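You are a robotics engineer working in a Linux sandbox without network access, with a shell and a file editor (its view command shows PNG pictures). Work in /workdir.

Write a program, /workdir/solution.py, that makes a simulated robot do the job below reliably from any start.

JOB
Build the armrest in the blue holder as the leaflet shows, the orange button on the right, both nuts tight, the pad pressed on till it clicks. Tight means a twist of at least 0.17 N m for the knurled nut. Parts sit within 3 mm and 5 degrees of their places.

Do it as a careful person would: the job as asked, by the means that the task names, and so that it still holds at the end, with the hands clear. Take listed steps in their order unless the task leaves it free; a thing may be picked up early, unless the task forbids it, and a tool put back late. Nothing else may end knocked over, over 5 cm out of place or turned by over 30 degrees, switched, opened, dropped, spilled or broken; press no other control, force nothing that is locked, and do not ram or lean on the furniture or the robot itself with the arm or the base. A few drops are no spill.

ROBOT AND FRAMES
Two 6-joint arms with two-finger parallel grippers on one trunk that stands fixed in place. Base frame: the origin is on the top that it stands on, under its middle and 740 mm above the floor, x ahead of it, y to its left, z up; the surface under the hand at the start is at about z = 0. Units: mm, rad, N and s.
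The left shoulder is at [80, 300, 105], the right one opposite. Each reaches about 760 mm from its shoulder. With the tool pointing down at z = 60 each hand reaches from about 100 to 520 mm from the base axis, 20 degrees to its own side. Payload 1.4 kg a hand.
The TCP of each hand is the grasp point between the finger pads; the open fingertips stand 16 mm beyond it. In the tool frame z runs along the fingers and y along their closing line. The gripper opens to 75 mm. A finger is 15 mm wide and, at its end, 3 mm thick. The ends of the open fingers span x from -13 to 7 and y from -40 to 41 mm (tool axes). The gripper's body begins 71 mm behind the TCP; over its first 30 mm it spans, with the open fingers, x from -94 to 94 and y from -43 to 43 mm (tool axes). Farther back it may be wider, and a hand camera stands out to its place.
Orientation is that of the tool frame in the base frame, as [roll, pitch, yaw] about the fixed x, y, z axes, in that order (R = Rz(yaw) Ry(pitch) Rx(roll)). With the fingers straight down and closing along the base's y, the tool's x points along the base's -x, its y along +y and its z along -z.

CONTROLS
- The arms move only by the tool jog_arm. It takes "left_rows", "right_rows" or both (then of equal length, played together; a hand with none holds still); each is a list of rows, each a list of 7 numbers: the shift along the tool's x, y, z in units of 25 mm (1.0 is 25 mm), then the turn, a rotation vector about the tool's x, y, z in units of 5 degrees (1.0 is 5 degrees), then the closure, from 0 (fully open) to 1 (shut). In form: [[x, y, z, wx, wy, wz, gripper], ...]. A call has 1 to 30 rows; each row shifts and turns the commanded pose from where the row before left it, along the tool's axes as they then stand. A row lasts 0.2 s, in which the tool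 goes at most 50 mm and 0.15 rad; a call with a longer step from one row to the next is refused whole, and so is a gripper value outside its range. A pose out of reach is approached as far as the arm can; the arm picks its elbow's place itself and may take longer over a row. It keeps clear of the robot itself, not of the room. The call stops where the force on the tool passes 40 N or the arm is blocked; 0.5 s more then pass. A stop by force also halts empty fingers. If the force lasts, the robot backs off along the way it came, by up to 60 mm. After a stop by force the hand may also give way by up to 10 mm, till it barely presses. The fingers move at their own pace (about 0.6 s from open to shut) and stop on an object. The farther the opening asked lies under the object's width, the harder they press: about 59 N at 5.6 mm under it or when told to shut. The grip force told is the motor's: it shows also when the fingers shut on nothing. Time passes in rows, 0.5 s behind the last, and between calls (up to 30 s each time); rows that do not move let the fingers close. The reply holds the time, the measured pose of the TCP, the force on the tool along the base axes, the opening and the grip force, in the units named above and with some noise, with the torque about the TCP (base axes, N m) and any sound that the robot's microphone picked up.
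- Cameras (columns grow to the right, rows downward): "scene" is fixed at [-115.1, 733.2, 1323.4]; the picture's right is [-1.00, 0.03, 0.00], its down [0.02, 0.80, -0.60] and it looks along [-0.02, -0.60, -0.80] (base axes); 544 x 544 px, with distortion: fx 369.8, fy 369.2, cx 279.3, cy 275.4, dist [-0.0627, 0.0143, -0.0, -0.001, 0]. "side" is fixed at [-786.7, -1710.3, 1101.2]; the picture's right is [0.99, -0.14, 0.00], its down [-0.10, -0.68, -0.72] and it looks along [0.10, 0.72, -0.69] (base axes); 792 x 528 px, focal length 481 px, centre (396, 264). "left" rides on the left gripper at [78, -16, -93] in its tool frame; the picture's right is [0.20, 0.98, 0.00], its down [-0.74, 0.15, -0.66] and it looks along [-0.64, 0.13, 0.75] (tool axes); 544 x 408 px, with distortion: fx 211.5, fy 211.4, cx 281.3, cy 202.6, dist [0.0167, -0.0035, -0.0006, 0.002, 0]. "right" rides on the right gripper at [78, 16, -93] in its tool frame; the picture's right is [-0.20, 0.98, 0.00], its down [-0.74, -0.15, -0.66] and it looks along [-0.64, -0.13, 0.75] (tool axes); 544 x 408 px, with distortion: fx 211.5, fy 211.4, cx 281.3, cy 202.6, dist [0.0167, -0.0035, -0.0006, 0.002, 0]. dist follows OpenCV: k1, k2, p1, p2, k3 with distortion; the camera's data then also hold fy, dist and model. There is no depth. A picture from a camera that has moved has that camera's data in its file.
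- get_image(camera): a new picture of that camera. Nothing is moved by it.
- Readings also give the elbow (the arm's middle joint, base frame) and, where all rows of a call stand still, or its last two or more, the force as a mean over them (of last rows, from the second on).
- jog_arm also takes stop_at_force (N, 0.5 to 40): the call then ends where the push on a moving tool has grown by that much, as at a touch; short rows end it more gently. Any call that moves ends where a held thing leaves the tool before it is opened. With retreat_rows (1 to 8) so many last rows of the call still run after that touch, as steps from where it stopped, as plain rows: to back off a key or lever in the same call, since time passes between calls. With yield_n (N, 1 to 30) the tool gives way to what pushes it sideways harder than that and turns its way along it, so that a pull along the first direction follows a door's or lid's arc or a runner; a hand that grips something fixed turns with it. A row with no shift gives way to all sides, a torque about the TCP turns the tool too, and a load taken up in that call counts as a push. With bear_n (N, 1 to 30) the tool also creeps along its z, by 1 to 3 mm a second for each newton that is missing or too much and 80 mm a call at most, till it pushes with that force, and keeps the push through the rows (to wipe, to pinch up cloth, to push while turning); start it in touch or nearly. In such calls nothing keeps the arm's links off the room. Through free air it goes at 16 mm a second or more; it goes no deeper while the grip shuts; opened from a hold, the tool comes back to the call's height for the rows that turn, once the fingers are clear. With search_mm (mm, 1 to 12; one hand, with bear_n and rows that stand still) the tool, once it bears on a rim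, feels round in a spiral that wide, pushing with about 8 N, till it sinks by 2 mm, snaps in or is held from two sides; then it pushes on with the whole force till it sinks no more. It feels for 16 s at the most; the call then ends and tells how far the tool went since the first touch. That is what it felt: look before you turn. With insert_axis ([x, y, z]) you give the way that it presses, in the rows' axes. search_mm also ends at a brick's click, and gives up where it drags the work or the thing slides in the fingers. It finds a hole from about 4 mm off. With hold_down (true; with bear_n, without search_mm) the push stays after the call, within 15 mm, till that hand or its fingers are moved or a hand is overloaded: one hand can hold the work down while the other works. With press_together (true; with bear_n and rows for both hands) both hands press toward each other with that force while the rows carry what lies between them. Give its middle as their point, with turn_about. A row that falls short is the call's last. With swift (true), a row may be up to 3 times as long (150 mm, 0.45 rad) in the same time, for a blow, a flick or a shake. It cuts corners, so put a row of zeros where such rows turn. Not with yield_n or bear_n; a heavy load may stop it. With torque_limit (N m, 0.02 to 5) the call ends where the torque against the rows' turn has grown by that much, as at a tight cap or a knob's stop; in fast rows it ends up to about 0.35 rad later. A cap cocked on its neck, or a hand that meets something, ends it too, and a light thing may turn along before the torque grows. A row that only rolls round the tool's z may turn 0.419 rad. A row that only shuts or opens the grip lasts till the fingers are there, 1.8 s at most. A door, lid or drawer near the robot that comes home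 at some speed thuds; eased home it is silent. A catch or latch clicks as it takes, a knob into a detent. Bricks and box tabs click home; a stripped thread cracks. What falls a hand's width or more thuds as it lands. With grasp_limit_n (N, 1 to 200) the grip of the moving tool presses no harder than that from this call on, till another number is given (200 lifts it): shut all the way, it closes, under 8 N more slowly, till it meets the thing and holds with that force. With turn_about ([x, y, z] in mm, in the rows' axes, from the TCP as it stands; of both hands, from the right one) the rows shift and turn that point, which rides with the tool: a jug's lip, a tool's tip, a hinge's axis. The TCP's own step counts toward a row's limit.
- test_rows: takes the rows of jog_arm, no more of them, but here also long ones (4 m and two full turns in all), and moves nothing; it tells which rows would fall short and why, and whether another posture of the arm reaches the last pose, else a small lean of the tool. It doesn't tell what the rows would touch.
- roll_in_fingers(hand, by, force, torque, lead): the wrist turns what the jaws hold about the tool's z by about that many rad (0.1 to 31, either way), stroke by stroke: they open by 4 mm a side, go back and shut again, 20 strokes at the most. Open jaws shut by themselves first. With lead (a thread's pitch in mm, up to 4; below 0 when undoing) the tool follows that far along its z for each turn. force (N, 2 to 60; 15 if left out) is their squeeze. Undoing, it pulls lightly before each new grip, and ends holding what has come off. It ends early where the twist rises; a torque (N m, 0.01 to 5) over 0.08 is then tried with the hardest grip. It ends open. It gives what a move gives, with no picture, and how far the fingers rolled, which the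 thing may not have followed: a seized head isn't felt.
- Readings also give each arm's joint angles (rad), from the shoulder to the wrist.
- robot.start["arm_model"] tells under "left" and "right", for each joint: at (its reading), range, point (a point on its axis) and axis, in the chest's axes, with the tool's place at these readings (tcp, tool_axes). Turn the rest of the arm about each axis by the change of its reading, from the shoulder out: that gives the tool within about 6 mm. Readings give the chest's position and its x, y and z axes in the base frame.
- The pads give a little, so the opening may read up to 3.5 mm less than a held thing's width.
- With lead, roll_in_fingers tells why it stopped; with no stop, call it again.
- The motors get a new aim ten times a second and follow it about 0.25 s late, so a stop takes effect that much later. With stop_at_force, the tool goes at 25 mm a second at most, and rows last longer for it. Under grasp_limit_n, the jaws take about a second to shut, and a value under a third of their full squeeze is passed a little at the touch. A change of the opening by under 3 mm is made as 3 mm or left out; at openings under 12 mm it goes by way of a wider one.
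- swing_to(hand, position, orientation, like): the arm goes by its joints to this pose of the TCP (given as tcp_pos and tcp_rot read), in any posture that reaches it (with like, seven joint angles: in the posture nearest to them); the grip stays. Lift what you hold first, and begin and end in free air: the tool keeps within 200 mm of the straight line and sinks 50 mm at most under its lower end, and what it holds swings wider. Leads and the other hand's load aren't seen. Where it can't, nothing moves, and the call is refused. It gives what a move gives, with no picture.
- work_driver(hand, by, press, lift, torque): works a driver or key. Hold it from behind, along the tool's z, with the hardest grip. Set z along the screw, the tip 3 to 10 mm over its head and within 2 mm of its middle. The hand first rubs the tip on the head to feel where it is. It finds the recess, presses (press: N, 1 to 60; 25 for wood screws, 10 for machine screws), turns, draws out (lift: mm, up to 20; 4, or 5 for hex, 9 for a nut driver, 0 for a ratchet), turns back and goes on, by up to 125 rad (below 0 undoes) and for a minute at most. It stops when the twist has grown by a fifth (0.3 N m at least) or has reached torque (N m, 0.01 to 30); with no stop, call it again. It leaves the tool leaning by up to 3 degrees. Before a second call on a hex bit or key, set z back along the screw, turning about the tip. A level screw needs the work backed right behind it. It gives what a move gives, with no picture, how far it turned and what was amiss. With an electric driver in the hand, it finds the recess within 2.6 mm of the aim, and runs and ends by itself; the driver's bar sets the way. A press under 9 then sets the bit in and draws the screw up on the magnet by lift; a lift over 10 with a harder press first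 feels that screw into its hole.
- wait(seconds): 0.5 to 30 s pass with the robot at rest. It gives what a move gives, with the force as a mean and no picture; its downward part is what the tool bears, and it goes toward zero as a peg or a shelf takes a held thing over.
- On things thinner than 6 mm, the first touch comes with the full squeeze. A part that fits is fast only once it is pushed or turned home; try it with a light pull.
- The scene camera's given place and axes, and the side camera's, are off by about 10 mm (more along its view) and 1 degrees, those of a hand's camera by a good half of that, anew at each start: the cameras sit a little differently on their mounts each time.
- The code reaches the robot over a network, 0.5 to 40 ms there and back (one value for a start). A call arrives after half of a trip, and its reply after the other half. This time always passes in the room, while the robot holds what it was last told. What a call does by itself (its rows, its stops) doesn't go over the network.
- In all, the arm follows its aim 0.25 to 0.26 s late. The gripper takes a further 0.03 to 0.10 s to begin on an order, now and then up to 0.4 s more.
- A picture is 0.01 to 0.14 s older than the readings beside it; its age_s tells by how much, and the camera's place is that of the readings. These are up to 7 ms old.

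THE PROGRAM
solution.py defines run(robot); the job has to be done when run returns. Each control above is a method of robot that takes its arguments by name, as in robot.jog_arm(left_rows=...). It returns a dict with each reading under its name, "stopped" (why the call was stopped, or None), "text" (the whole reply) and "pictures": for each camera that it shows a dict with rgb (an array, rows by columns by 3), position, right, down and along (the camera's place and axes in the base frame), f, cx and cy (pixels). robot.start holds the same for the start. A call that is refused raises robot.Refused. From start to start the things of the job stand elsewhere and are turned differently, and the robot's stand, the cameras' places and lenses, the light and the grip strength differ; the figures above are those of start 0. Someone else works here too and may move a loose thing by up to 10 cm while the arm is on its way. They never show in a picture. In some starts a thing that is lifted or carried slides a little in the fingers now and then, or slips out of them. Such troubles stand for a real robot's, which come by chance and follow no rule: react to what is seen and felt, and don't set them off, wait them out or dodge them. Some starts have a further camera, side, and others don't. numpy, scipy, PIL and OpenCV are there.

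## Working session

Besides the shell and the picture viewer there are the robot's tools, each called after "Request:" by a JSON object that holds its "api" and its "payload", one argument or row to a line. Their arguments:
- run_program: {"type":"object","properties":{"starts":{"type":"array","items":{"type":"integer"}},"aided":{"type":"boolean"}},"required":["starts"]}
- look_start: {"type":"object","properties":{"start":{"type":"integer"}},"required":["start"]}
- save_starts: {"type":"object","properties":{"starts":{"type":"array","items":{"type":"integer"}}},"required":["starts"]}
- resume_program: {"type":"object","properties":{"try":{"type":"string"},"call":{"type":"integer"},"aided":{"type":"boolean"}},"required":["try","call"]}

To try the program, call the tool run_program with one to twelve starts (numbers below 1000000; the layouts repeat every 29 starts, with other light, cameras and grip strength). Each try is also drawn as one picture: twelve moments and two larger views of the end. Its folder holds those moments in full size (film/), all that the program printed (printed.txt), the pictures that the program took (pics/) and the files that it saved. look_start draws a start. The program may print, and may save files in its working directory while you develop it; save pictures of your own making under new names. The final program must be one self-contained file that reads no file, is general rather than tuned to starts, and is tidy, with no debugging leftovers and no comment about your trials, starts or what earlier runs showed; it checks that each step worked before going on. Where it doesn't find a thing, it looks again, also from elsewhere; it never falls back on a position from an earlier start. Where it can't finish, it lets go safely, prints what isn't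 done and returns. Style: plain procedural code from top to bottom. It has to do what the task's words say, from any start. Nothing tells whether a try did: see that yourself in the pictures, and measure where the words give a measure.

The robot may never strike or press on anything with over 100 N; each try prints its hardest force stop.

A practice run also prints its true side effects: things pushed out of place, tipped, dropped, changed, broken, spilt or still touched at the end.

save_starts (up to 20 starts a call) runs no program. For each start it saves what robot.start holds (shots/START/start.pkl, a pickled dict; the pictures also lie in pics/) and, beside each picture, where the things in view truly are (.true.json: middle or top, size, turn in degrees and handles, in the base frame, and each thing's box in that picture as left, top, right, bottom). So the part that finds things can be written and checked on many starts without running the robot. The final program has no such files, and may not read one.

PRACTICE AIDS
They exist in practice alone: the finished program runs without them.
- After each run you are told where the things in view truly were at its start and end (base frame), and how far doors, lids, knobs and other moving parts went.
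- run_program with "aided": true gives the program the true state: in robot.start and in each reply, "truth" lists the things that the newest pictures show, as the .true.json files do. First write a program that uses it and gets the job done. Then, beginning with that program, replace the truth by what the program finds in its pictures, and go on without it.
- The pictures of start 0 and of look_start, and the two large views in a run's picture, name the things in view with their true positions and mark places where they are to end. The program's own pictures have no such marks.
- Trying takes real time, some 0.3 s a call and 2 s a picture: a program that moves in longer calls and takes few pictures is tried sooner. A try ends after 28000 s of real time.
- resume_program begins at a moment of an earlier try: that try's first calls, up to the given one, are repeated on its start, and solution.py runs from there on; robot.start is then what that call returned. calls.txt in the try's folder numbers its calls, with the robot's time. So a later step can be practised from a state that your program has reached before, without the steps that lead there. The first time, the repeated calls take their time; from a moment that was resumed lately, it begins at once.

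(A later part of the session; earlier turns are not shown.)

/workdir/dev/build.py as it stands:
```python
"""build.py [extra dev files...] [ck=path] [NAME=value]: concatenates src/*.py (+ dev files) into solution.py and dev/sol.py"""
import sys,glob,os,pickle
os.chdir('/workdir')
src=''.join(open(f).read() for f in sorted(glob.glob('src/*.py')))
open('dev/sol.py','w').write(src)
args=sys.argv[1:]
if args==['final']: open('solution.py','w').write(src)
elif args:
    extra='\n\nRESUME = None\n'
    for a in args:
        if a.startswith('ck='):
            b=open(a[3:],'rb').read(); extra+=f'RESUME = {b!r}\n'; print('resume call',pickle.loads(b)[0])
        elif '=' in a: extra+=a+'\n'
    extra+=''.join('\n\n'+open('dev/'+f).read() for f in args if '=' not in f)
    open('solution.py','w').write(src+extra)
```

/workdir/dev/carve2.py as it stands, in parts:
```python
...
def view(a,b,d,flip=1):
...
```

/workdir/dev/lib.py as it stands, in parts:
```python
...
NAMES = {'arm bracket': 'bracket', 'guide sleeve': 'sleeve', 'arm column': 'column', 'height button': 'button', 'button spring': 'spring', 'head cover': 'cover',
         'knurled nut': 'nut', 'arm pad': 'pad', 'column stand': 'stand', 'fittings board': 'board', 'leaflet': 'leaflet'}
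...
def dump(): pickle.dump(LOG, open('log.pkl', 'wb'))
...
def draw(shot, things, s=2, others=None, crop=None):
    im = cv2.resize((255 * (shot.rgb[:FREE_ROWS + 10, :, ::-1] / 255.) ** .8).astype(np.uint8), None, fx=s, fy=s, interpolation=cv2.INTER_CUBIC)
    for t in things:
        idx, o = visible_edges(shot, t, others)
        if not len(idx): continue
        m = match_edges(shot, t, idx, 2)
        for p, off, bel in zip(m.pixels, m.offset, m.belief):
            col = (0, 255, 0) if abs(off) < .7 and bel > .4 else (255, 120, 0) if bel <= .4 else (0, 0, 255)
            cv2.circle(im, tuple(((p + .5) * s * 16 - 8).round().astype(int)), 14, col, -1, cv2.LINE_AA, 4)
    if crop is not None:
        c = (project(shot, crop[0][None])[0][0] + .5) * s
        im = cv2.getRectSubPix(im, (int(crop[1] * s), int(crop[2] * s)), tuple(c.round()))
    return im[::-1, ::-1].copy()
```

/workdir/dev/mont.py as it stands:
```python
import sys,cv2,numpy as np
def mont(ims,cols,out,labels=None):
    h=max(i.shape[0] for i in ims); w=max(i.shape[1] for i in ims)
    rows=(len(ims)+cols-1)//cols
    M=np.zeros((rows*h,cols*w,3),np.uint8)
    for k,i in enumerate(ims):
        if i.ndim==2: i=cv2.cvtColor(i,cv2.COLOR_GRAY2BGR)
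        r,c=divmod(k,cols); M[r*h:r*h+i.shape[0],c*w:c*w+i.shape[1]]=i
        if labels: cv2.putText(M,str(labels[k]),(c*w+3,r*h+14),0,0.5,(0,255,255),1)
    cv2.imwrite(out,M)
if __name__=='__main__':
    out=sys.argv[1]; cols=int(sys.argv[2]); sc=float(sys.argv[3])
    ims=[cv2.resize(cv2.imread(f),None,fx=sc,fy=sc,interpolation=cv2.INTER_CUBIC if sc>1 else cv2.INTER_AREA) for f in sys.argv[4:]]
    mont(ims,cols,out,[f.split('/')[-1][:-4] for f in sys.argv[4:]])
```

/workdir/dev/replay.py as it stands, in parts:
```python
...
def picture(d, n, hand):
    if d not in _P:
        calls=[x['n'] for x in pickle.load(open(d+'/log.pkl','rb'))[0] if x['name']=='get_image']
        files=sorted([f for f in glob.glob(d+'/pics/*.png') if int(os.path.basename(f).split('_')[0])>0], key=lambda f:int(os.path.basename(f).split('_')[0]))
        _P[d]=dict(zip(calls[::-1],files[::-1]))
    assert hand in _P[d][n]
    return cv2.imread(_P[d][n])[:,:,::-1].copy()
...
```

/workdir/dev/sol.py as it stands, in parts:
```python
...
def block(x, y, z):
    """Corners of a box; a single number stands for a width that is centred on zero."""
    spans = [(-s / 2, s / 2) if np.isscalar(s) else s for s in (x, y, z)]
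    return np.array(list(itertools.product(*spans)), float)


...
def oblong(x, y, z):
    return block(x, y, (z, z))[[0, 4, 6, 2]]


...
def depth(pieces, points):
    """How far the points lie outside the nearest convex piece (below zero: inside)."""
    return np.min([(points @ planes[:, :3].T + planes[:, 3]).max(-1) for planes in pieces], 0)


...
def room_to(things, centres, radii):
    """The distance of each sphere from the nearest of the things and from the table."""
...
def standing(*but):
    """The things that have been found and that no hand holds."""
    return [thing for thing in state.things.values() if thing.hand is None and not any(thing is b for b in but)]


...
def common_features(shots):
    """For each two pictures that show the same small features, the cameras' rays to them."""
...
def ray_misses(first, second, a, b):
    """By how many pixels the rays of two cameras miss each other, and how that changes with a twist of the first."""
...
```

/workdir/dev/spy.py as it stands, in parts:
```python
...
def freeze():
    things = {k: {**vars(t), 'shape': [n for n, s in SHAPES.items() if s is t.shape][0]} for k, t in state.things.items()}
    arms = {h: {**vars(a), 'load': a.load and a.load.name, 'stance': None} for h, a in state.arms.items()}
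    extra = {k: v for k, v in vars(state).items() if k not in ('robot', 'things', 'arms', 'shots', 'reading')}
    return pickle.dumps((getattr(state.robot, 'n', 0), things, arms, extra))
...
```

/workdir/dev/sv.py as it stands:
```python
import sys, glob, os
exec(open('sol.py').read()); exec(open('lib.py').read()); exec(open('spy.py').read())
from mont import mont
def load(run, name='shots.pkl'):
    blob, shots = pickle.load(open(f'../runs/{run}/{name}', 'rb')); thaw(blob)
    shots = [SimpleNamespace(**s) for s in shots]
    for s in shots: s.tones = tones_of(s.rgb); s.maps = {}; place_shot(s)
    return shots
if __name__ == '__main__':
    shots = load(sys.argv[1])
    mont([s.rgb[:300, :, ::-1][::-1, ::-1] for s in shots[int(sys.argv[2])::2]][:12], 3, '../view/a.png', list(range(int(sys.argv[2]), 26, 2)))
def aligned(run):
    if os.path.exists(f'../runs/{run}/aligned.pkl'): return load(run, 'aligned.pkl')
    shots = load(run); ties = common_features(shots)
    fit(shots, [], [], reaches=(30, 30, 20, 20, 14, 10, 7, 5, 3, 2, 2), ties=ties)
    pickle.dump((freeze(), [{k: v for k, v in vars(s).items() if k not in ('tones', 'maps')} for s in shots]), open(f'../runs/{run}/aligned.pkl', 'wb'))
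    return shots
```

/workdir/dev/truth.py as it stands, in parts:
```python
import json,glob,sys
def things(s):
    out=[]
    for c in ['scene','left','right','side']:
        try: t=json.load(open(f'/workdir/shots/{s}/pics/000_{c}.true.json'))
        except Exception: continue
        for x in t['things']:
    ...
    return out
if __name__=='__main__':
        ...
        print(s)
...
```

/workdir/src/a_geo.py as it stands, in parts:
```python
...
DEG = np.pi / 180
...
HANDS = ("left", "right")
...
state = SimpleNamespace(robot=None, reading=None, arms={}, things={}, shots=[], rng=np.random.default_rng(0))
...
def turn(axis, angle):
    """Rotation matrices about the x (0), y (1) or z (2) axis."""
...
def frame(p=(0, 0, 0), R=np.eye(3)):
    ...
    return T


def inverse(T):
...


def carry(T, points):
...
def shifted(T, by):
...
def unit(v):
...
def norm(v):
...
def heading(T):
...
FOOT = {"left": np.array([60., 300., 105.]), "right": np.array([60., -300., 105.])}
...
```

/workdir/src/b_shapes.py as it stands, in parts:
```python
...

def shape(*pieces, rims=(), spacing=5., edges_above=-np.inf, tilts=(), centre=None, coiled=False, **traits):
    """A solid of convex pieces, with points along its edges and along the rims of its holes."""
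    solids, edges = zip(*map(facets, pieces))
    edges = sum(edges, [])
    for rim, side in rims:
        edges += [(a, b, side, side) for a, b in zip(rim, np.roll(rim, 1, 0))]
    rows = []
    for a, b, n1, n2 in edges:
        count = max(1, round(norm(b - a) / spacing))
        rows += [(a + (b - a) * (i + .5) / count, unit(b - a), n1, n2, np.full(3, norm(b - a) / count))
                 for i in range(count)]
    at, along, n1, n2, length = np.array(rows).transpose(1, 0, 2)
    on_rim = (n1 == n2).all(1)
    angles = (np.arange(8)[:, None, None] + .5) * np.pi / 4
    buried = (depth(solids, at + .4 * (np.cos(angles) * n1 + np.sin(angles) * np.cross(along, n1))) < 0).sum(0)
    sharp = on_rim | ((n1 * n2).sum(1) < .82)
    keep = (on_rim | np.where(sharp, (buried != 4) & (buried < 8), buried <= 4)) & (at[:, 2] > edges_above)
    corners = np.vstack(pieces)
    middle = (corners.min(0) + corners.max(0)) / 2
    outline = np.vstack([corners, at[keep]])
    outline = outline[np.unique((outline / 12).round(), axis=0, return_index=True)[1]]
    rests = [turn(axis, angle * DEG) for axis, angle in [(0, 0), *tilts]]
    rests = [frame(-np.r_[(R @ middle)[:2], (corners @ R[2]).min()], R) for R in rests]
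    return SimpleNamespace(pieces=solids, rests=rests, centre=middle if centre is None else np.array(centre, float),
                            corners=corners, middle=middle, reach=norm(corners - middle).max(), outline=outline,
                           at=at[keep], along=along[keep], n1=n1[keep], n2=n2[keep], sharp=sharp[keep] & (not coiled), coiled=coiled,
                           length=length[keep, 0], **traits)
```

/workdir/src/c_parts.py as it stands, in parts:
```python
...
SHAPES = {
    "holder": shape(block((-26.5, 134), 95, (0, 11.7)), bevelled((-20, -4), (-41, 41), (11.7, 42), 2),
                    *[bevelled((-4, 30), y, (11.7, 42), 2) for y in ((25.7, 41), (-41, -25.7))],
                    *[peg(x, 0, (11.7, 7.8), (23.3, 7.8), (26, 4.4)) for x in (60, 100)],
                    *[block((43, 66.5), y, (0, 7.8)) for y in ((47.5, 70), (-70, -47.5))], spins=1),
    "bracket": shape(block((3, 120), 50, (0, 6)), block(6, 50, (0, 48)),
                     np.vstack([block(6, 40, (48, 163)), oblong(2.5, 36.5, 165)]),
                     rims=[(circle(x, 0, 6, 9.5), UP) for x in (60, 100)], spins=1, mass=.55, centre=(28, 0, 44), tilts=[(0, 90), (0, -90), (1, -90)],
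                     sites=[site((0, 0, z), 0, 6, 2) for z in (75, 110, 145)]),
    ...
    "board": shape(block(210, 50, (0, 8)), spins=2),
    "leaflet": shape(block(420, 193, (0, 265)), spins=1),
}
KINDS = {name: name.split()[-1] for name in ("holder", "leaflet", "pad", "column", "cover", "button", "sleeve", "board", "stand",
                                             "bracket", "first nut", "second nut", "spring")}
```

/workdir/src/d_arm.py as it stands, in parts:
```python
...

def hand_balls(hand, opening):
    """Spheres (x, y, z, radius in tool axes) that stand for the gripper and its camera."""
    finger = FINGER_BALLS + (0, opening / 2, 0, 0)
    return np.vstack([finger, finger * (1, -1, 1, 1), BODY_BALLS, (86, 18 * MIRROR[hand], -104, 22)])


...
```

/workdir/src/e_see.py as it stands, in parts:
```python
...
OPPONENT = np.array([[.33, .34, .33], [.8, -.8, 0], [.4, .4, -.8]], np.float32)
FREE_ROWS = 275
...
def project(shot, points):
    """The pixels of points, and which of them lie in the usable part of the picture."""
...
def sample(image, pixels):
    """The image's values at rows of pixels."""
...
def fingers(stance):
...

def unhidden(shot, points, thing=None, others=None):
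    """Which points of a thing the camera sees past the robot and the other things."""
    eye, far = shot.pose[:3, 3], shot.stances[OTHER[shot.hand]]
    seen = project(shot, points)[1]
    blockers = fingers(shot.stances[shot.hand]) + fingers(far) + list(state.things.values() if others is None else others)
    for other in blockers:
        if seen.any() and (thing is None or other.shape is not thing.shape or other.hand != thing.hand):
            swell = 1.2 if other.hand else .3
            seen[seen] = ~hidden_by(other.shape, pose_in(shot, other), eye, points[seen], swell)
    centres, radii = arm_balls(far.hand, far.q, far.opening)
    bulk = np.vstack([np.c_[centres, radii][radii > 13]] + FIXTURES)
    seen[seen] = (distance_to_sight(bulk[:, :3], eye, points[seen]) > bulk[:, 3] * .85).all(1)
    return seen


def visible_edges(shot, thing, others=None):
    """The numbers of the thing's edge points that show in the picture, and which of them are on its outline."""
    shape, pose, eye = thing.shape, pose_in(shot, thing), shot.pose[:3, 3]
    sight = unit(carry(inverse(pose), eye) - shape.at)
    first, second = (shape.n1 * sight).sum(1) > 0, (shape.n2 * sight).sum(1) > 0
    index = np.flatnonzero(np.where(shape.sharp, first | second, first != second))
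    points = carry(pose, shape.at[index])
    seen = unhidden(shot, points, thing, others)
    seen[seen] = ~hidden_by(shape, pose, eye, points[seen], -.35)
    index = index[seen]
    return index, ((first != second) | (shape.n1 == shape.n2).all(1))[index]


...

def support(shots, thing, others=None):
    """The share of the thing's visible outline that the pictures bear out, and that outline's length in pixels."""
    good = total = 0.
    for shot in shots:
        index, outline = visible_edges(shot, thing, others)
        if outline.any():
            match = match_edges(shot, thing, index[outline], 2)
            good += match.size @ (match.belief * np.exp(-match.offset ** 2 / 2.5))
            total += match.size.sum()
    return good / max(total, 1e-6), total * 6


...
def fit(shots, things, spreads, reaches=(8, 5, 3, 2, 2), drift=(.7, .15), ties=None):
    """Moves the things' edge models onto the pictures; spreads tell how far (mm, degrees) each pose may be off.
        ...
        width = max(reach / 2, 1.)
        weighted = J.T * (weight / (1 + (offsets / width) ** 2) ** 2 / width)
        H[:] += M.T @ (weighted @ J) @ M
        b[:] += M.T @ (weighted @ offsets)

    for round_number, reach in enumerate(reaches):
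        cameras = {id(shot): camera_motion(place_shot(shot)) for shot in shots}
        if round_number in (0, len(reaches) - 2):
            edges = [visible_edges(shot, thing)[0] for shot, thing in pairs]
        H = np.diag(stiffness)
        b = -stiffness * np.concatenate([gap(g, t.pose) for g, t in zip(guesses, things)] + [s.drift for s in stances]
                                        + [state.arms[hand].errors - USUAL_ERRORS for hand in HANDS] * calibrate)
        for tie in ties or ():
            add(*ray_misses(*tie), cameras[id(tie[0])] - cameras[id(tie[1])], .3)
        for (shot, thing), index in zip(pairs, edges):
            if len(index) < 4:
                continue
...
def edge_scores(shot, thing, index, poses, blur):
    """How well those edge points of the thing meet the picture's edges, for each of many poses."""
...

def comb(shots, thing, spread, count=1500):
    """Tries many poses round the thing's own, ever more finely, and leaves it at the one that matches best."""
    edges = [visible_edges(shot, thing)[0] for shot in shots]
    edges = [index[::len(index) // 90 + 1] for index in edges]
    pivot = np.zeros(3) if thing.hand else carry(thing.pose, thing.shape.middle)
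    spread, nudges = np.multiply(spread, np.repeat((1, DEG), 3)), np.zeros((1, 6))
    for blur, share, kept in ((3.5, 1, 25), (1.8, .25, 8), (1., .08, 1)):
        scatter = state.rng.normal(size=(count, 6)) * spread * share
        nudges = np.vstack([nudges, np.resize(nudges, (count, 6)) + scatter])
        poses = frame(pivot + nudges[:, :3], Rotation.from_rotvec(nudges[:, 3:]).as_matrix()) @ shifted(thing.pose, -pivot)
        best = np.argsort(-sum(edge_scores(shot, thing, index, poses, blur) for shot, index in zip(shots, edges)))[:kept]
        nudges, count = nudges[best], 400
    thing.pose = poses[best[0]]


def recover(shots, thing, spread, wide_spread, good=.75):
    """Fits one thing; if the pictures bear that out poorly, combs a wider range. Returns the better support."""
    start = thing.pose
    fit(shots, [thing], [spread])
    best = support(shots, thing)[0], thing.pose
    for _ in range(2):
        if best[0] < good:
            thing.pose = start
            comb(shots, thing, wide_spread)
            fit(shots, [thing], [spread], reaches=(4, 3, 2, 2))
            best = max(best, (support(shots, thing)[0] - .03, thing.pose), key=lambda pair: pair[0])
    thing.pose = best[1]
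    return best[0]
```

View /workdir/view/a.png

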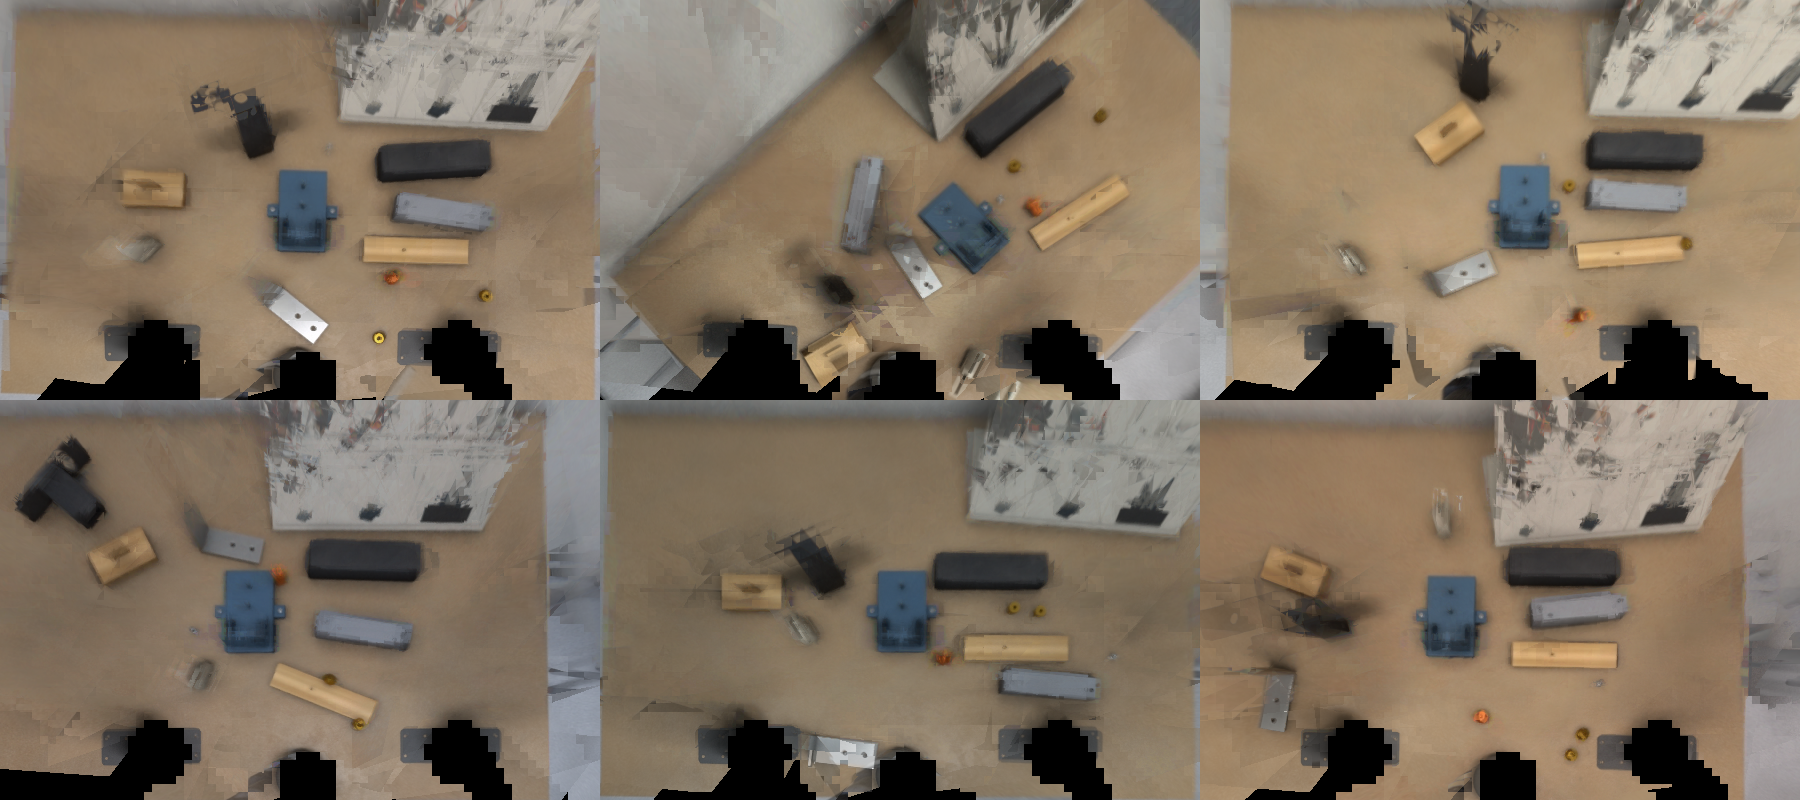

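```bash
cd /workdir; python - <<'E'
s=open('src/c_parts.py').read()
s=s.replace('''    "leaflet": shape(block(420, 193, (0, 265)), spins=1),
''','''    "leaflet": shape(np.vstack([block((-96, 96), 420, (0, 4)), oblong((40, 46), 420, 265)]), spacing=10, spins=1),
    "wall": shape(block((0, 50), 3000, (0, 900)), spacing=500),
''')
s+='''
# Brightness, redness and yellowness against the table's, as logarithms, and how much each of them varies.
COLOURS = {
    "table": ((0, 0, 0), (.2, .022, .035)),
    "holder": ((-.31, -.42, -.58), (.3, .12, .15)),
    "bracket": ((.06, -.1, -.18), (.45, .035, .06)),
    "sleeve": ((.14, -.08, -.08), (.3, .03, .05)),
    "column": ((-.84, -.08, -.2), (.3, .05, .08)),
    "button": ((-.1, .46, .54), (.3, .18, .2)),
    "spring": ((0, -.08, -.14), (.45, .04, .08)),
    "cover": ((.05, -.12, -.28), (.3, .035, .07)),
    "nut": ((-.35, .08, .55), (.4, .07, .25)),
    "pad": ((-.84, -.08, -.22), (.3, .05, .08)),
    "stand": ((.23, .04, .17), (.2, .035, .06)),
    "board": ((.23, .04, .17), (.2, .035, .06)),
    "leaflet": ((.32, -.1, -.13), (.2, .03, .05)),
}
'''
open('src/c_parts.py','w').write(s)
s=open('src/e_see.py').read()
a=s.index('def comb('); b=s.index('def recover')
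s=s[:a]+'''def evolve(poses, pivot, spread, scores):
    """Scatters poses about a point of the shape, ever more finely round the best ones; returns the best and its score."""
    for score, (count, share, kept) in zip(scores, ((1500, 1, 25), (400, .25, 8), (400, .08, 1))):
        parents = poses[np.arange(count) % len(poses)]
        scatter = state.rng.normal(size=(count, 6)) * spread * np.repeat((1, DEG), 3) * share
        at = parents[:, :3, :3] @ pivot + parents[:, :3, 3]
        poses = np.vstack([poses, frame(at + scatter[:, :3], Rotation.from_rotvec(scatter[:, 3:]).as_matrix()) @ shifted(parents, -at)])
        merits = score(poses)
        poses = poses[np.argsort(-merits)[:kept]]
    return poses[0], merits.max()


def comb(shots, thing, spread):
    """Leaves the thing at that pose round its own whose edges match best."""
    edges = [visible_edges(shot, thing)[0] for shot in shots]
    edges = [index[::len(index) // 90 + 1] for index in edges]
    pivot = inverse(thing.pose)[:3, 3] if thing.hand else thing.shape.middle
    scores = [lambda poses, blur=blur: sum(edge_scores(shot, thing, index, poses, blur) for shot, index in zip(shots, edges))
              for blur in (3.5, 1.8, 1.)]
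    thing.pose = evolve(thing.pose[None], pivot, spread, scores)[0]


'''+s[b:]
s=s.replace('''def unhidden(shot, points, thing=None, others=None):''','''def unhidden(shot, points, thing=None):''').replace('''list(state.things.values() if others is None else others)''','''list(state.things.values())''')
s=s.replace('''        if seen.any() and (thing is None or other.shape is not thing.shape or other.hand != thing.hand):''','''        if seen.any() and (thing is None or other.shape is not thing.shape or other.hand != thing.hand):''')
s=s.replace('def visible_edges(shot, thing, others=None)','def visible_edges(shot, thing)').replace('unhidden(shot, points, thing, others)','unhidden(shot, points, thing)').replace('def support(shots, thing, others=None)','def support(shots, thing)').replace('visible_edges(shot, thing, others)','visible_edges(shot, thing)')
open('src/e_see.py','w').write(s)
s=open('dev/lib.py').read().replace('visible_edges(shot, t, others)','visible_edges(shot, t)'); open('dev/lib.py','w').write(s)
open('src/f_find.py','w').write('''

# ---------------------------------------------------------------- finding things

CELL, STEP = 3., 4


def table_points(shot):
    """Where the lines of sight through a coarse grid of pixels come down to just above the table."""
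    grid = np.mgrid[0:FREE_ROWS:STEP, 0:shot.size[1]:STEP][::-1].transpose(1, 2, 0) + (STEP - 1) / 2
    flat = cv2.undistortPoints(grid.reshape(-1, 1, 2), shot.lens, shot.dist)[:, 0]
    rays = np.c_[flat, np.ones(len(flat))] @ shot.pose[:3, :3].T
    return (shot.pose[:3, 3] + rays * (14 - shot.pose[2, 3]) / np.minimum(rays[:, 2:], -.05)).reshape(*grid.shape[:2], 3)


def colours_of(shot):
    """Each pixel's colour, as compared with the table's in the same picture."""
    if "colours" not in shot.maps:
        colours = np.log(cv2.GaussianBlur(shot.rgb[:FREE_ROWS].astype(np.float32), (0, 0), .6) + 12) @ OPPONENT.T
        points, table = table_points(shot), np.array([4.85, .12, .22])
        near = colours[::STEP, ::STEP][norm(points[..., :2] - (300, 0)) < 650]
        for width in (.08, .05, .03, .03):
            weights = np.exp(-(((near - table) / (.4, width / 2, width)) ** 2).sum(1) / 2)
            table = (weights @ near + 5 * table) / (weights.sum() + 5)
        shot.maps["colours"] = colours - table.astype(np.float32)
    return shot.maps["colours"]


def likeness(shot, kind):
    """Two maps: how likely each pixel shows that kind of thing, and whether anything known stands in the way."""
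    own, table = (np.exp(-(((colours_of(shot) - np.float32(mean)) / np.float32(spread)) ** 2).sum(-1) / 2) / np.prod(spread) ** .5
                  for mean, spread in (COLOURS[kind], COLOURS["table"]))
    points = table_points(shot)
    clear = unhidden(shot, points.reshape(-1, 3)).reshape(points.shape[:2])
    clear = cv2.resize(clear.astype(np.float32), None, fx=STEP, fy=STEP)[:FREE_ROWS]
    return np.dstack([clear * own / (own + table + .04 / np.prod(COLOURS[kind][1]) ** .5), clear]).astype(np.float32)


def presence(views, points):
    """For rows of points, the share of the views in which they have the colour that is sought."""
    total = np.zeros(points.shape[:-1] + (2,))
    for shot, maps in views:
        pixels, seen = project(shot, points)
        total += sample(maps, pixels) * (seen * (400 / np.maximum(norm(points - shot.pose[:3, 3]), 250)) ** 2)[..., None]
    return total[..., 0] / (total[..., 1] + .7)


def probes(shape, rest):
    """Points inside the shape and points close round it, with weights that compare the two."""
    shell = np.clip(shape.reach / 5, 7, 18)
    points = state.rng.uniform(shape.corners.min(0) - shell, shape.corners.max(0) + shell, (4000, 3))
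    outside = depth(shape.pieces, points)
    inner = points[outside < -.5][:50]
    outer = points[(outside > shell / 3) & (outside < shell) & (carry(rest, points)[:, 2] > 0)][:70]
    return np.vstack([inner, outer]), np.r_[np.full(len(inner), 1 / len(inner)), np.full(len(outer), -.8 / len(outer))]


def seeds(views, shape, rest, region, count):
    """The places in the region (x and y spans) where the pictures show most of the thing's colour, and how much."""
    core = carry(rest, probes(shape, rest)[0][:50])
    height, size = np.percentile(core[:, 2], 35), core[:, :2].std(0).prod() ** .5 / CELL
    grid = np.stack(np.meshgrid(*[np.arange(*span, CELL) for span in region], height, indexing="ij"), -1)[:, :, 0]
    free = room_to(standing(), grid + (0, 0, max(14 - height, 0)), 0.) > 0
    found = (presence(views, grid) * free).astype(np.float32)
    found = cv2.GaussianBlur(found, (0, 0), size * .8) - .8 * cv2.GaussianBlur(found, (0, 0), size * 2.4)
    peaks = np.argwhere(found == cv2.dilate(found, np.ones((int(size * 2) + 3,) * 2, np.uint8)))
    peaks = tuple(peaks[np.argsort(-found[tuple(peaks.T)])[:count]].T)
    return [(place, value) for place, value in zip(grid[peaks] * (1, 1, 0), found[peaks]) if value > found.max() * .3]


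def candidates(shots, name, region, rests):
    """The likeliest poses of the named thing in the region, as things with a merit, the best first."""
    shape, found = SHAPES[KINDS[name]], []
    views = [(shot, likeness(shot, KINDS[name])) for shot in shots]
    for rest in rests:
        points, weights = probes(shape, rest)
        for place, _ in seeds(views, shape, rest, region, 3):
            near = [view for view in views if project(view[0], place + carry(rest, points))[1].mean() > .4]
            near = sorted(near, key=lambda view: norm(view[0].pose[:3, 3] - place))[:10]
            poses = frame(place, turn(2, np.arange(50) * np.pi / 25)) @ rest
            pose, contrast = evolve(poses, shape.middle, (shape.reach / 5, shape.reach / 5, 3, 0, 0, 25),
                                    [lambda poses: presence(near, carry(poses, points)) @ weights] * 3)
            thing = SimpleNamespace(name=name, shape=shape, pose=pose, hand=None, contrast=contrast)
            near = [shot for shot, _ in near]
            if near and contrast > .05:
                fit(near, [thing], [(5, 5, 4, 1, 1, 6)], reaches=(5, 4, 3, 2, 2), drift=(.01, .01))
                thing.support = support(near, thing)[0]
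                thing.merit = thing.support * contrast ** .5
                found.append(thing)
    return sorted(found, key=lambda thing: -thing.merit)
''')
E
python dev/build.py; cd dev; cat > t.py <<'E'
from sv import *
from truth import things as true_things
REGION=((-30,760),(-620,620))
for run in sys.argv[1:]:
    shots=aligned(run); S=int(run.split('start')[1]); T=[t for s in (S%29,S%29+29) if s<40 for t in true_things(s)]
    print(run)
    for name in ["leaflet"]+[n for n in KINDS if n!='leaflet']:
        t0=time.time()
        sh=SHAPES[KINDS[name]]
        c=candidates(shots,name,REGION,sh.rests if name in('column','button') else sh.rests[:1])
        tr=[t for t in T if NAMES[t['name']]==KINDS[name]]
        txt=''
        for x in c[:3]:
            m=carry(x.pose,sh.middle); d=min([norm(m-t['centre']) for t in tr],default=-1)
            txt+=f" | {m.round().astype(int)} y{heading(x.pose)/DEG:.0f} t{np.arccos(x.pose[2,2])/DEG:.0f} d{d:.0f} c{x.contrast:.2f} s{x.support:.2f}"
        print(f'  {name:10s} {time.time()-t0:.1f}',txt)
        if c: state.things[name]=c[0]
    pickle.dump((freeze(), [{k: v for k, v in vars(s).items() if k not in ('tones', 'maps')} for s in shots]), open(f'../runs/{run}/found.pkl', 'wb'))
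E
python t.py 028_start{0,24}
```

```text
028_start0
  leaflet    2.2  | [810  74 133] y5 t0 d409 c0.23 s0.15 | [ 526 -293  133] y-171 t1 d87 c0.30 s0.11 | [ 531 -290  130] y-175 t0 d81 c0.28 s0.09
  holder     1.7  | [329  -5  17] y179 t1 d-1 c0.50 s0.40
  pad        2.4  | [ 426 -263    8] y93 t1 d11 c0.61 s0.93 | [ 426 -263    8] y-87 t1 d12 c0.59 s0.94 | [485  93  17] y29 t0 d354 c0.30 s0.10
  column     4.3  | [466  84  63] y96 t2 d11 c0.56 s0.36 | [ 525 -423   18] y71 t86 d520 c0.47 s0.21 | [508  87  26] y95 t85 d65 c0.43 s0.18
  cover      2.1  | [ 325 -277   15] y82 t2 d6 c0.62 s0.44 | [323 616  12] y-1 t1 d891 c0.29 s0.32 | [748 361  15] y-85 t0 d761 c0.26 s0.20
  button     4.2  | [ 193 -182   16] y77 t1 d5 c0.54 s0.71 | [ 194 -183   26] y-149 t162 d8 c0.54 s0.34 | [ 159 -371   10] y-114 t162 d193 c0.29 s0.39
  sleeve     2.3  | [250 306  18] y-44 t1 d7 c0.43 s0.80 | [252 305  25] y-37 t1 d10 c0.44 s0.40 | [ 509 -484   15] y133 t0 d836 c0.37 s0.18
  board      2.3  | [ 250 -233    1] y-93 t1 d8 c0.49 s0.65 | [400 255   4] y102 t0 d506 c0.31 s0.13 | [401 256   4] y104 t0 d507 c0.32 s0.12
  stand      2.3  | [375 295  12] y-88 t2 d11 c0.40 s0.45 | [372 295  17] y-84 t0 d8 c0.40 s0.36 | [ 258 -186   16] y-77 t0 d498 c0.31 s0.15
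  bracket    1.9  | [  41 -248   85] y-113 t0 d265 c0.36 s0.19 | [ 50 218  76] y-157 t1 d224 c0.40 s0.14 | [756 312  92] y-171 t0 d707 c0.28 s0.07
  first nut  2.4  | [ 159 -372    3] y106 t0 d9 c0.59 s0.83 | [397 244   3] y-25 t0 d514 c0.41 s0.56 | [347 348   1] y107 t0 d574 c0.38 s0.36
  second nut 2.5  | [396 244   2] y90 t0 d514 c0.43 s0.57 | [ 156 -376    7] y28 t0 d12 c0.61 s0.47 | [ 233 -326    1] y95 t0 d80 c0.41 s0.22
  spring     2.6  | [462 -58  -1] y43 t0 d10 c0.70 s0.67 | [ 292 -364    9] y-56 t0 d356 c0.49 s0.44 | [ 295 -327   12] y78 t0 d323 c0.48 s0.21
028_start24
  leaflet    2.0  | [631 225 136] y-125 t0 d369 c0.33 s0.09 | [ 576 -133  132] y-126 t0 d123 c0.33 s0.07 | [202 611 136] y-95 t0 d899 c0.26 s0.05
  holder     1.5  | [ 295 -128   20] y44 t1 d-1 c0.53 s0.53
  pad        2.1  | [ 526 -228   12] y-51 t2 d20 c0.59 s0.88 | [ 525 -228   13] y-51 t1 d20 c0.58 s0.82 | [  70 -226    7] y44 t0 d469 c0.28 s0.06
  column     3.5  | [ 708 -294   63] y-7 t0 d682 c0.26 s0.23 | [ 70 363  21] y19 t86 d262 c0.43 s0.14 | [  36 -216   69] y64 t0 d368 c0.49 s0.12
  cover      2.2  | [365  66  12] y-10 t0 d31 c0.55 s0.35 | [218 -28   9] y-151 t1 d160 c0.49 s0.26 | [ 204 -632    4] y-47 t0 d723 c0.28 s0.26
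  button     4.4  | [ 335 -266   13] y124 t78 d17 c0.66 s0.53 | [ 331 -270   15] y172 t1 d23 c0.59 s0.33 | [ 418 -229   13] y99 t161 d74 c0.32 s0.37
  sleeve     2.2  | [  24 -141   27] y-20 t0 d13 c0.39 s0.38 | [585  26  12] y38 t0 d577 c0.30 s0.23 | [493 -94  18] y150 t0 d461 c0.30 s0.17
  board      2.4  | [ 327 -358    2] y-57 t1 d20 c0.47 s0.62 | [ 334 -368    3] y-57 t2 d22 c0.45 s0.48 | [ 48 138   1] y154 t0 d572 c0.24 s0.17
  stand      2.4  | [ 34 154  19] y122 t1 d35 c0.29 s0.31 | [ 363 -408   16] y-102 t0 d618 c0.33 s0.06 | [ 300 -309    7] y97 t0 d500 c0.27 s0.06
  bracket    2.2  | [217 -31  80] y-147 t1 d7 c0.38 s0.58 | [  41 -257   81] y-89 t1 d293 c0.30 s0.24 | [411 395  84] y146 t1 d463 c0.38 s0.10
  first nut  2.9  | [ 419 -228    5] y-21 t0 d18 c0.62 s0.68 | [ 520 -400    5] y118 t0 d26 c0.58 s0.67 | [ 391 -429    1] y-117 t0 d158 c0.38 s0.26
  second nut 2.4  | [ 419 -228    5] y-23 t0 d18 c0.60 s0.69 | [ 520 -400    5] y139 t0 d26 c0.58 s0.66 | [ 392 -428    5] y102 t0 d157 c0.37 s0.19
  spring     3.4  | [ 353 -200    5] y96 t0 d15 c0.73 s0.58 | [646  96  11] y148 t0 d402 c0.39 s0.10 | [636 105  13] y148 t0 d401 c0.40 s0.08
```

```bash
cd /workdir; python - <<'E'
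s=open('src/f_find.py').read()
a=s.index('def probes('); 
s=s[:a]+'''def probes(shape, rest):
    """Points just inside the edges of the resting shape, and points just outside them."""
    shell = max(shape.reach / 6, 5)
    edges = np.flatnonzero(carry(rest, shape.at)[:, 2] < shape.tinted_below)
    edges = state.rng.choice(edges, 1500, p=shape.length[edges] / shape.length[edges].sum())
    points = shape.at[edges] + state.rng.normal(size=(1500, 3)) * shell * .6
    outside = depth(shape.pieces, points)
    inner = points[outside < -.5][:50]
    return inner, points[(outside > shell / 3) & (carry(rest, points)[:, 2] > -1)][:70]


def seeds(views, core, region, count):
    """The places in the region (x and y spans) where the pictures show most of the colour in a patch like the core."""
    height, size = np.percentile(core[:, 2], 40), core[:, :2].std(0).prod() ** .5 / CELL
    grid = np.stack(np.meshgrid(*[np.arange(*span, CELL) for span in region], height, indexing="ij"), -1)[:, :, 0]
    found = (presence(views, grid) * (room_to(standing(), grid + (0, 0, max(10 - height, 0)), 0.) > 0)).astype(np.float32)
    found = cv2.GaussianBlur(found, (0, 0), size * .6) - .8 * cv2.GaussianBlur(found, (0, 0), size * 2)
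    peaks = np.argwhere((found == cv2.dilate(found, np.ones((int(size * 3) + 3,) * 2, np.uint8))) & (found > found.max() * .35))
    return grid[tuple(peaks[np.argsort(-found[tuple(peaks.T)])[:count]].T)] * (1, 1, 0)


def candidates(shots, name, region, rests):
    """The likeliest poses of the named thing in the region, as things with a merit, the best first."""
    shape, found = SHAPES[KINDS[name]], []
    views = [(shot, likeness(shot, KINDS[name])) for shot in shots]
    for rest in rests:
        inner, outer = probes(shape, rest)
        for place in seeds(views, carry(rest, inner), region, 4):
            near = [view for view in views if project(view[0], place + carry(rest, inner))[1].mean() > .4]
            near = sorted(near, key=lambda view: norm(view[0].pose[:3, 3] - place))[:10]

            def contrast(poses):
                return presence(near, carry(poses, inner)).mean(1) - .8 * presence(near, carry(poses, outer)).mean(1)

            poses = frame(place, turn(2, np.arange(50) * np.pi / 25)) @ rest
            pose, colour = evolve(poses, shape.middle, (shape.reach / 4, shape.reach / 4, 3, 0, 0, 25), [contrast] * 3)
            if colour < .12 or np.median(room_to(standing(), carry(pose, inner), -3.)) < 3:
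                continue
            for flip in (0, np.pi)[:1 + (shape.spins == 1)]:
                thing = SimpleNamespace(name=name, shape=shape, pose=pose @ frame(shape.hinge, turn(2, flip)) @ frame(-shape.hinge), hand=None, contrast=colour)
                seen_in = [shot for shot, _ in near]
                fit(seen_in, [thing], [(5, 5, 4, 1, 1, 6)], reaches=(6, 4, 3, 2, 2), drift=(.01, .01))
                thing.support = support(seen_in, thing)[0]
                thing.merit = thing.support * colour ** .5
                found.append(thing)
    return sorted(found, key=lambda thing: -thing.merit)
'''
s=s.replace('shape.hinge','shape.middle')
open('src/f_find.py','w').write(s)
s=open('src/b_shapes.py').read()
s=s.replace('centre=None, coiled=False, **traits','centre=None, coiled=False, tinted_below=np.inf, **traits').replace('coiled=coiled,','coiled=coiled, tinted_below=tinted_below,')
open('src/b_shapes.py','w').write(s)
s=open('src/c_parts.py').read()
s=s.replace('mass=.55,','mass=.55, tinted_below=10,')
s=s.replace('"bracket": ((.06, -.1, -.18), (.45, .035, .06))','"bracket": ((.2, -.1, -.19), (.45, .035, .06))')
open('src/c_parts.py','w').write(s)
s=open('src/d_arm.py').read()
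s=s.replace('''

def hand_balls(''','''FOOT_PLATES = [SimpleNamespace(shape=shape(block(84, 210, (0, 22))), pose=frame(FOOT[hand] * (1, 1, 0)), hand=None) for hand in HANDS]


def hand_balls(''',1)
open('src/d_arm.py','w').write(s)
s=open('src/e_see.py').read()
s=s.replace('fingers(far) + list(','fingers(far) + FOOT_PLATES + list(')
open('src/e_see.py','w').write(s)
E
python dev/build.py; cd dev; cat > show.py <<'E'
from sv import *
shots=load(sys.argv[1],sys.argv[2]); name=sys.argv[3]
ths=list(state.things.values()) if name=='all' else [state.things[name]]
sh=sorted(shots,key=lambda s:-sum(support([s],t)[1] for t in ths))[:6]
mont([draw(s,ths,s=1.5) for s in sh],2,'../view/a.png',[[id(x) for x in shots].index(id(s)) for s in sh])
E
python t.py 028_start{0,24}; python show.py 028_start24 found.pkl leaflet
```

```text
028_start0
  leaflet    3.1  | [834 348 129] y1 t0 d670 c0.27 s0.23 | [834 347 129] y-179 t0 d668 c0.27 s0.23 | [ 608 -533  123] y-11 t1 d249 c0.32 s0.14
  holder     2.0  | [329  -4  17] y-1 t1 d-1 c0.37 s0.70 | [328  -3  19] y-180 t1 d-1 c0.37 s0.36
  pad        2.9  | [ 426 -263    8] y-87 t1 d12 c0.63 s0.93 | [ 427 -263    8] y-87 t1 d12 c0.60 s0.94 | [ 465 -377   15] y138 t1 d124 c0.34 s0.18
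  column     9.2  | [462  83  61] y109 t1 d11 c0.48 s0.72 | [463  83  61] y-71 t1 d12 c0.48 s0.69 | [460  83  63] y109 t0 d9 c0.48 s0.68
  cover      2.5  | [ 325 -274   11] y81 t2 d6 c0.64 s0.53 | [ 140 -622   10] y178 t2 d396 c0.31 s0.43 | [761 158   8] y89 t0 d611 c0.31 s0.36
  button     3.8  | [ 161 -369    8] y-109 t162 d190 c0.26 s0.41 | [ 194 -183   27] y63 t162 d9 c0.46 s0.31 | [ 194 -186   25] y52 t1 d8 c0.48 s0.30
  sleeve     3.1  | [250 306  18] y135 t1 d7 c0.41 s0.80 | [ 528 -107   19] y101 t0 d504 c0.28 s0.25 | [ 514 -292   19] y97 t0 d659 c0.25 s0.22
  board      2.5  | [ 251 -232    0] y89 t2 d8 c0.52 s0.78 | [ 251 -232    0] y-91 t1 d8 c0.44 s0.79 | [380 249   2] y88 t0 d495 c0.38 s0.25
  stand      3.0  | [372 294  10] y89 t1 d10 c0.39 s0.68 | [372 294  11] y89 t1 d10 c0.39 s0.67 | [ 239 -274   12] y87 t2 d588 c0.30 s0.24
  bracket    2.6  | [121   5  82] y-129 t1 d2 c0.55 s0.67 | [117   5  82] y51 t1 d2 c0.55 s0.36 | [ 112 -622   79] y178 t1 d627 c0.37 s0.25
  first nut  2.1 
  second nut 2.1 
  spring     3.0  | [408  -3   2] y-59 t0 d74 c0.31 s0.52 | [ 311 -224    7] y-95 t0 d230 c0.44 s0.35 | [ 314 -198    8] y-96 t0 d209 c0.47 s0.32
028_start24
  leaflet    2.6  | [624 -97 135] y-147 t0 d85 c0.34 s0.19 | [623 -97 136] y33 t1 d86 c0.34 s0.19 | [629 255 136] y53 t1 d399 c0.30 s0.12
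  holder     1.8  | [356 -62  20] y-130 t1 d-1 c0.45 s0.16 | [357 -62  19] y50 t0 d-1 c0.45 s0.11
  pad        2.4  | [ 526 -228   12] y-51 t1 d20 c0.60 s0.88 | [ 525 -228   12] y-50 t2 d20 c0.60 s0.82 | [197 169  22] y-145 t1 d513 c0.25 s0.15
  column     5.7  | [166 124  71] y34 t1 d6 c0.44 s0.42 | [166 124  71] y-146 t1 d6 c0.44 s0.41 | [688  49  68] y132 t0 d523 c0.24 s0.17
  cover      2.4  | [335  72  14] y169 t1 d7 c0.57 s0.58 | [204 -42  10] y34 t1 d180 c0.38 s0.24 | [ 171 -597    4] y133 t0 d696 c0.27 s0.26
  button     4.9  | [ 335 -266   13] y123 t78 d17 c0.51 s0.54 | [ 338 -264   13] y-25 t162 d14 c0.45 s0.35 | [ 332 -270   13] y-38 t162 d21 c0.43 s0.34
  sleeve     2.1  | [  23 -140   18] y153 t1 d12 c0.37 s0.63 | [499 -86  20] y136 t0 d469 c0.33 s0.33 | [ 759 -349   25] y-179 t0 d754 c0.24 s0.16
  board      1.9  | [ 327 -358    2] y-57 t1 d20 c0.48 s0.62 | [ 328 -360    3] y-57 t2 d20 c0.50 s0.57 | [ 41 130   6] y-34 t0 d569 c0.21 s0.17
  stand      2.1  | [ 49 130  12] y-61 t1 d9 c0.28 s0.63 | [ 293 -326   12] y123 t0 d512 c0.30 s0.25 | [ 68 136  18] y-29 t0 d24 c0.27 s0.13
  bracket    2.9  | [218 -31  84] y-147 t1 d6 c0.56 s0.51 | [218 -30  85] y34 t1 d6 c0.56 s0.33 | [  74 -492   77] y-46 t0 d487 c0.31 s0.25
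  first nut  2.3  | [ 419 -228    5] y174 t0 d18 c0.58 s0.69 | [ 521 -400    4] y150 t0 d26 c0.53 s0.67 | [ 354 -373    2] y-68 t0 d175 c0.33 s0.12
  second nut 2.1  | [ 520 -400    5] y164 t0 d26 c0.49 s0.67 | [ 419 -229    7] y64 t0 d18 c0.49 s0.59
  spring     2.2  | [ 353 -200    5] y-178 t0 d15 c0.70 s0.58 | [ 530 -135    5] y-135 t0 d174 c0.34 s0.11
```

```bash
cd /workdir/dev; cat > t2.py <<'E'
from sv import *
from truth import things as true_things
def crossings(ties):
    out=[]
    for first,second,a,b in ties:
        good=abs(ray_misses(first,second,a,b)[0])<1
        a,b,base=a@first.pose[:3,:3].T,b@second.pose[:3,:3].T,second.pose[:3,3]-first.pose[:3,3]
        n=np.cross(a,b); r=(np.cross(base,b)*n).sum(1)/(n*n).sum(1)
        out.append((first.pose[:3,3]+a*r[:,None])[good&(norm(n)>.15)&(r>0)&(r<900)])
    return np.vstack(out)
for run in sys.argv[1:]:
    shots=aligned(run); P=crossings(common_features(shots)); P=P[(P[:,2]>15)&(P[:,2]<270)]
    best=(0,)
    for i in range(3000):
        a,b,c=P[state.rng.choice(len(P),3)]; n=unit(np.cross(b-a,c-a)); k=(abs((P-a)@n)<2).sum() if norm(n)>.5 else 0
        if k>best[0]: best=(k,a,n)
    Q=P[abs((P-best[1])@best[2])<3]; m=Q.mean(0); n=np.linalg.svd(Q-m,full_matrices=False)[2][2]; n*=np.sign(n[2])
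    hd=np.arctan2(-n[1],-n[0]); L=(Q@turn(2,hd)); t=[t for t in true_things(int(run.split('start')[1])) if t['name']=='leaflet'][0]; c=np.array(t['centre'])@turn(2,hd)
    print(run,len(P),len(Q),'lean',np.arcsin(n[2])/DEG,'head',hd/DEG,t['yaw'],'foot',np.median(L[:,0]-L[:,2]*np.tan(np.arcsin(n[2])))-c[0],'y',np.percentile(L[:,1]-c[1],[0,1,50,99,100]),'z',np.percentile(L[:,2],[0,100]))
E
python t2.py 028_start{0,24,4,13,17,26}
```

```text
028_start0 1655 1254 lean 31.430143031718135 head -2.755566580657574 -92.0 foot -100.15096076355007 y [-210.15 -177.68   33.81  185.53  195.42] z [ 15.03 248.86]
028_start24 850 530 lean 31.39845104534818 head 44.268855731508886 -43.0 foot -122.51432824824701 y [-122.65  -67.69  130.42  189.26  198.38] z [ 16.68 250.61]
028_start4 1452 1021 lean 30.958959125075072 head 0.0421263530073212 -90.0 foot -87.74892124188204 y [-202.9  -169.4   106.7   200.34  500.89] z [ 15.11 253.92]
028_start13 2680 2137 lean 30.572279746086043 head -0.4455158442203781 -91.0 foot -99.5834115529592 y [-208.47 -164.04   52.84  200.14  208.6 ] z [ 15.14 258.35]
028_start17 997 615 lean 31.26467137796232 head -5.199986738322451 -95.0 foot -94.15331223841429 y [-201.01 -173.9     6.92  192.98  201.36] z [ 15.02 224.5 ]
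028_start26 1520 1161 lean 30.959186416692415 head 4.8736785455540685 -84.0 foot -113.0589491350471 y [-189.87 -164.94   20.29  193.2   320.96] z [ 15.07 252.82]
```

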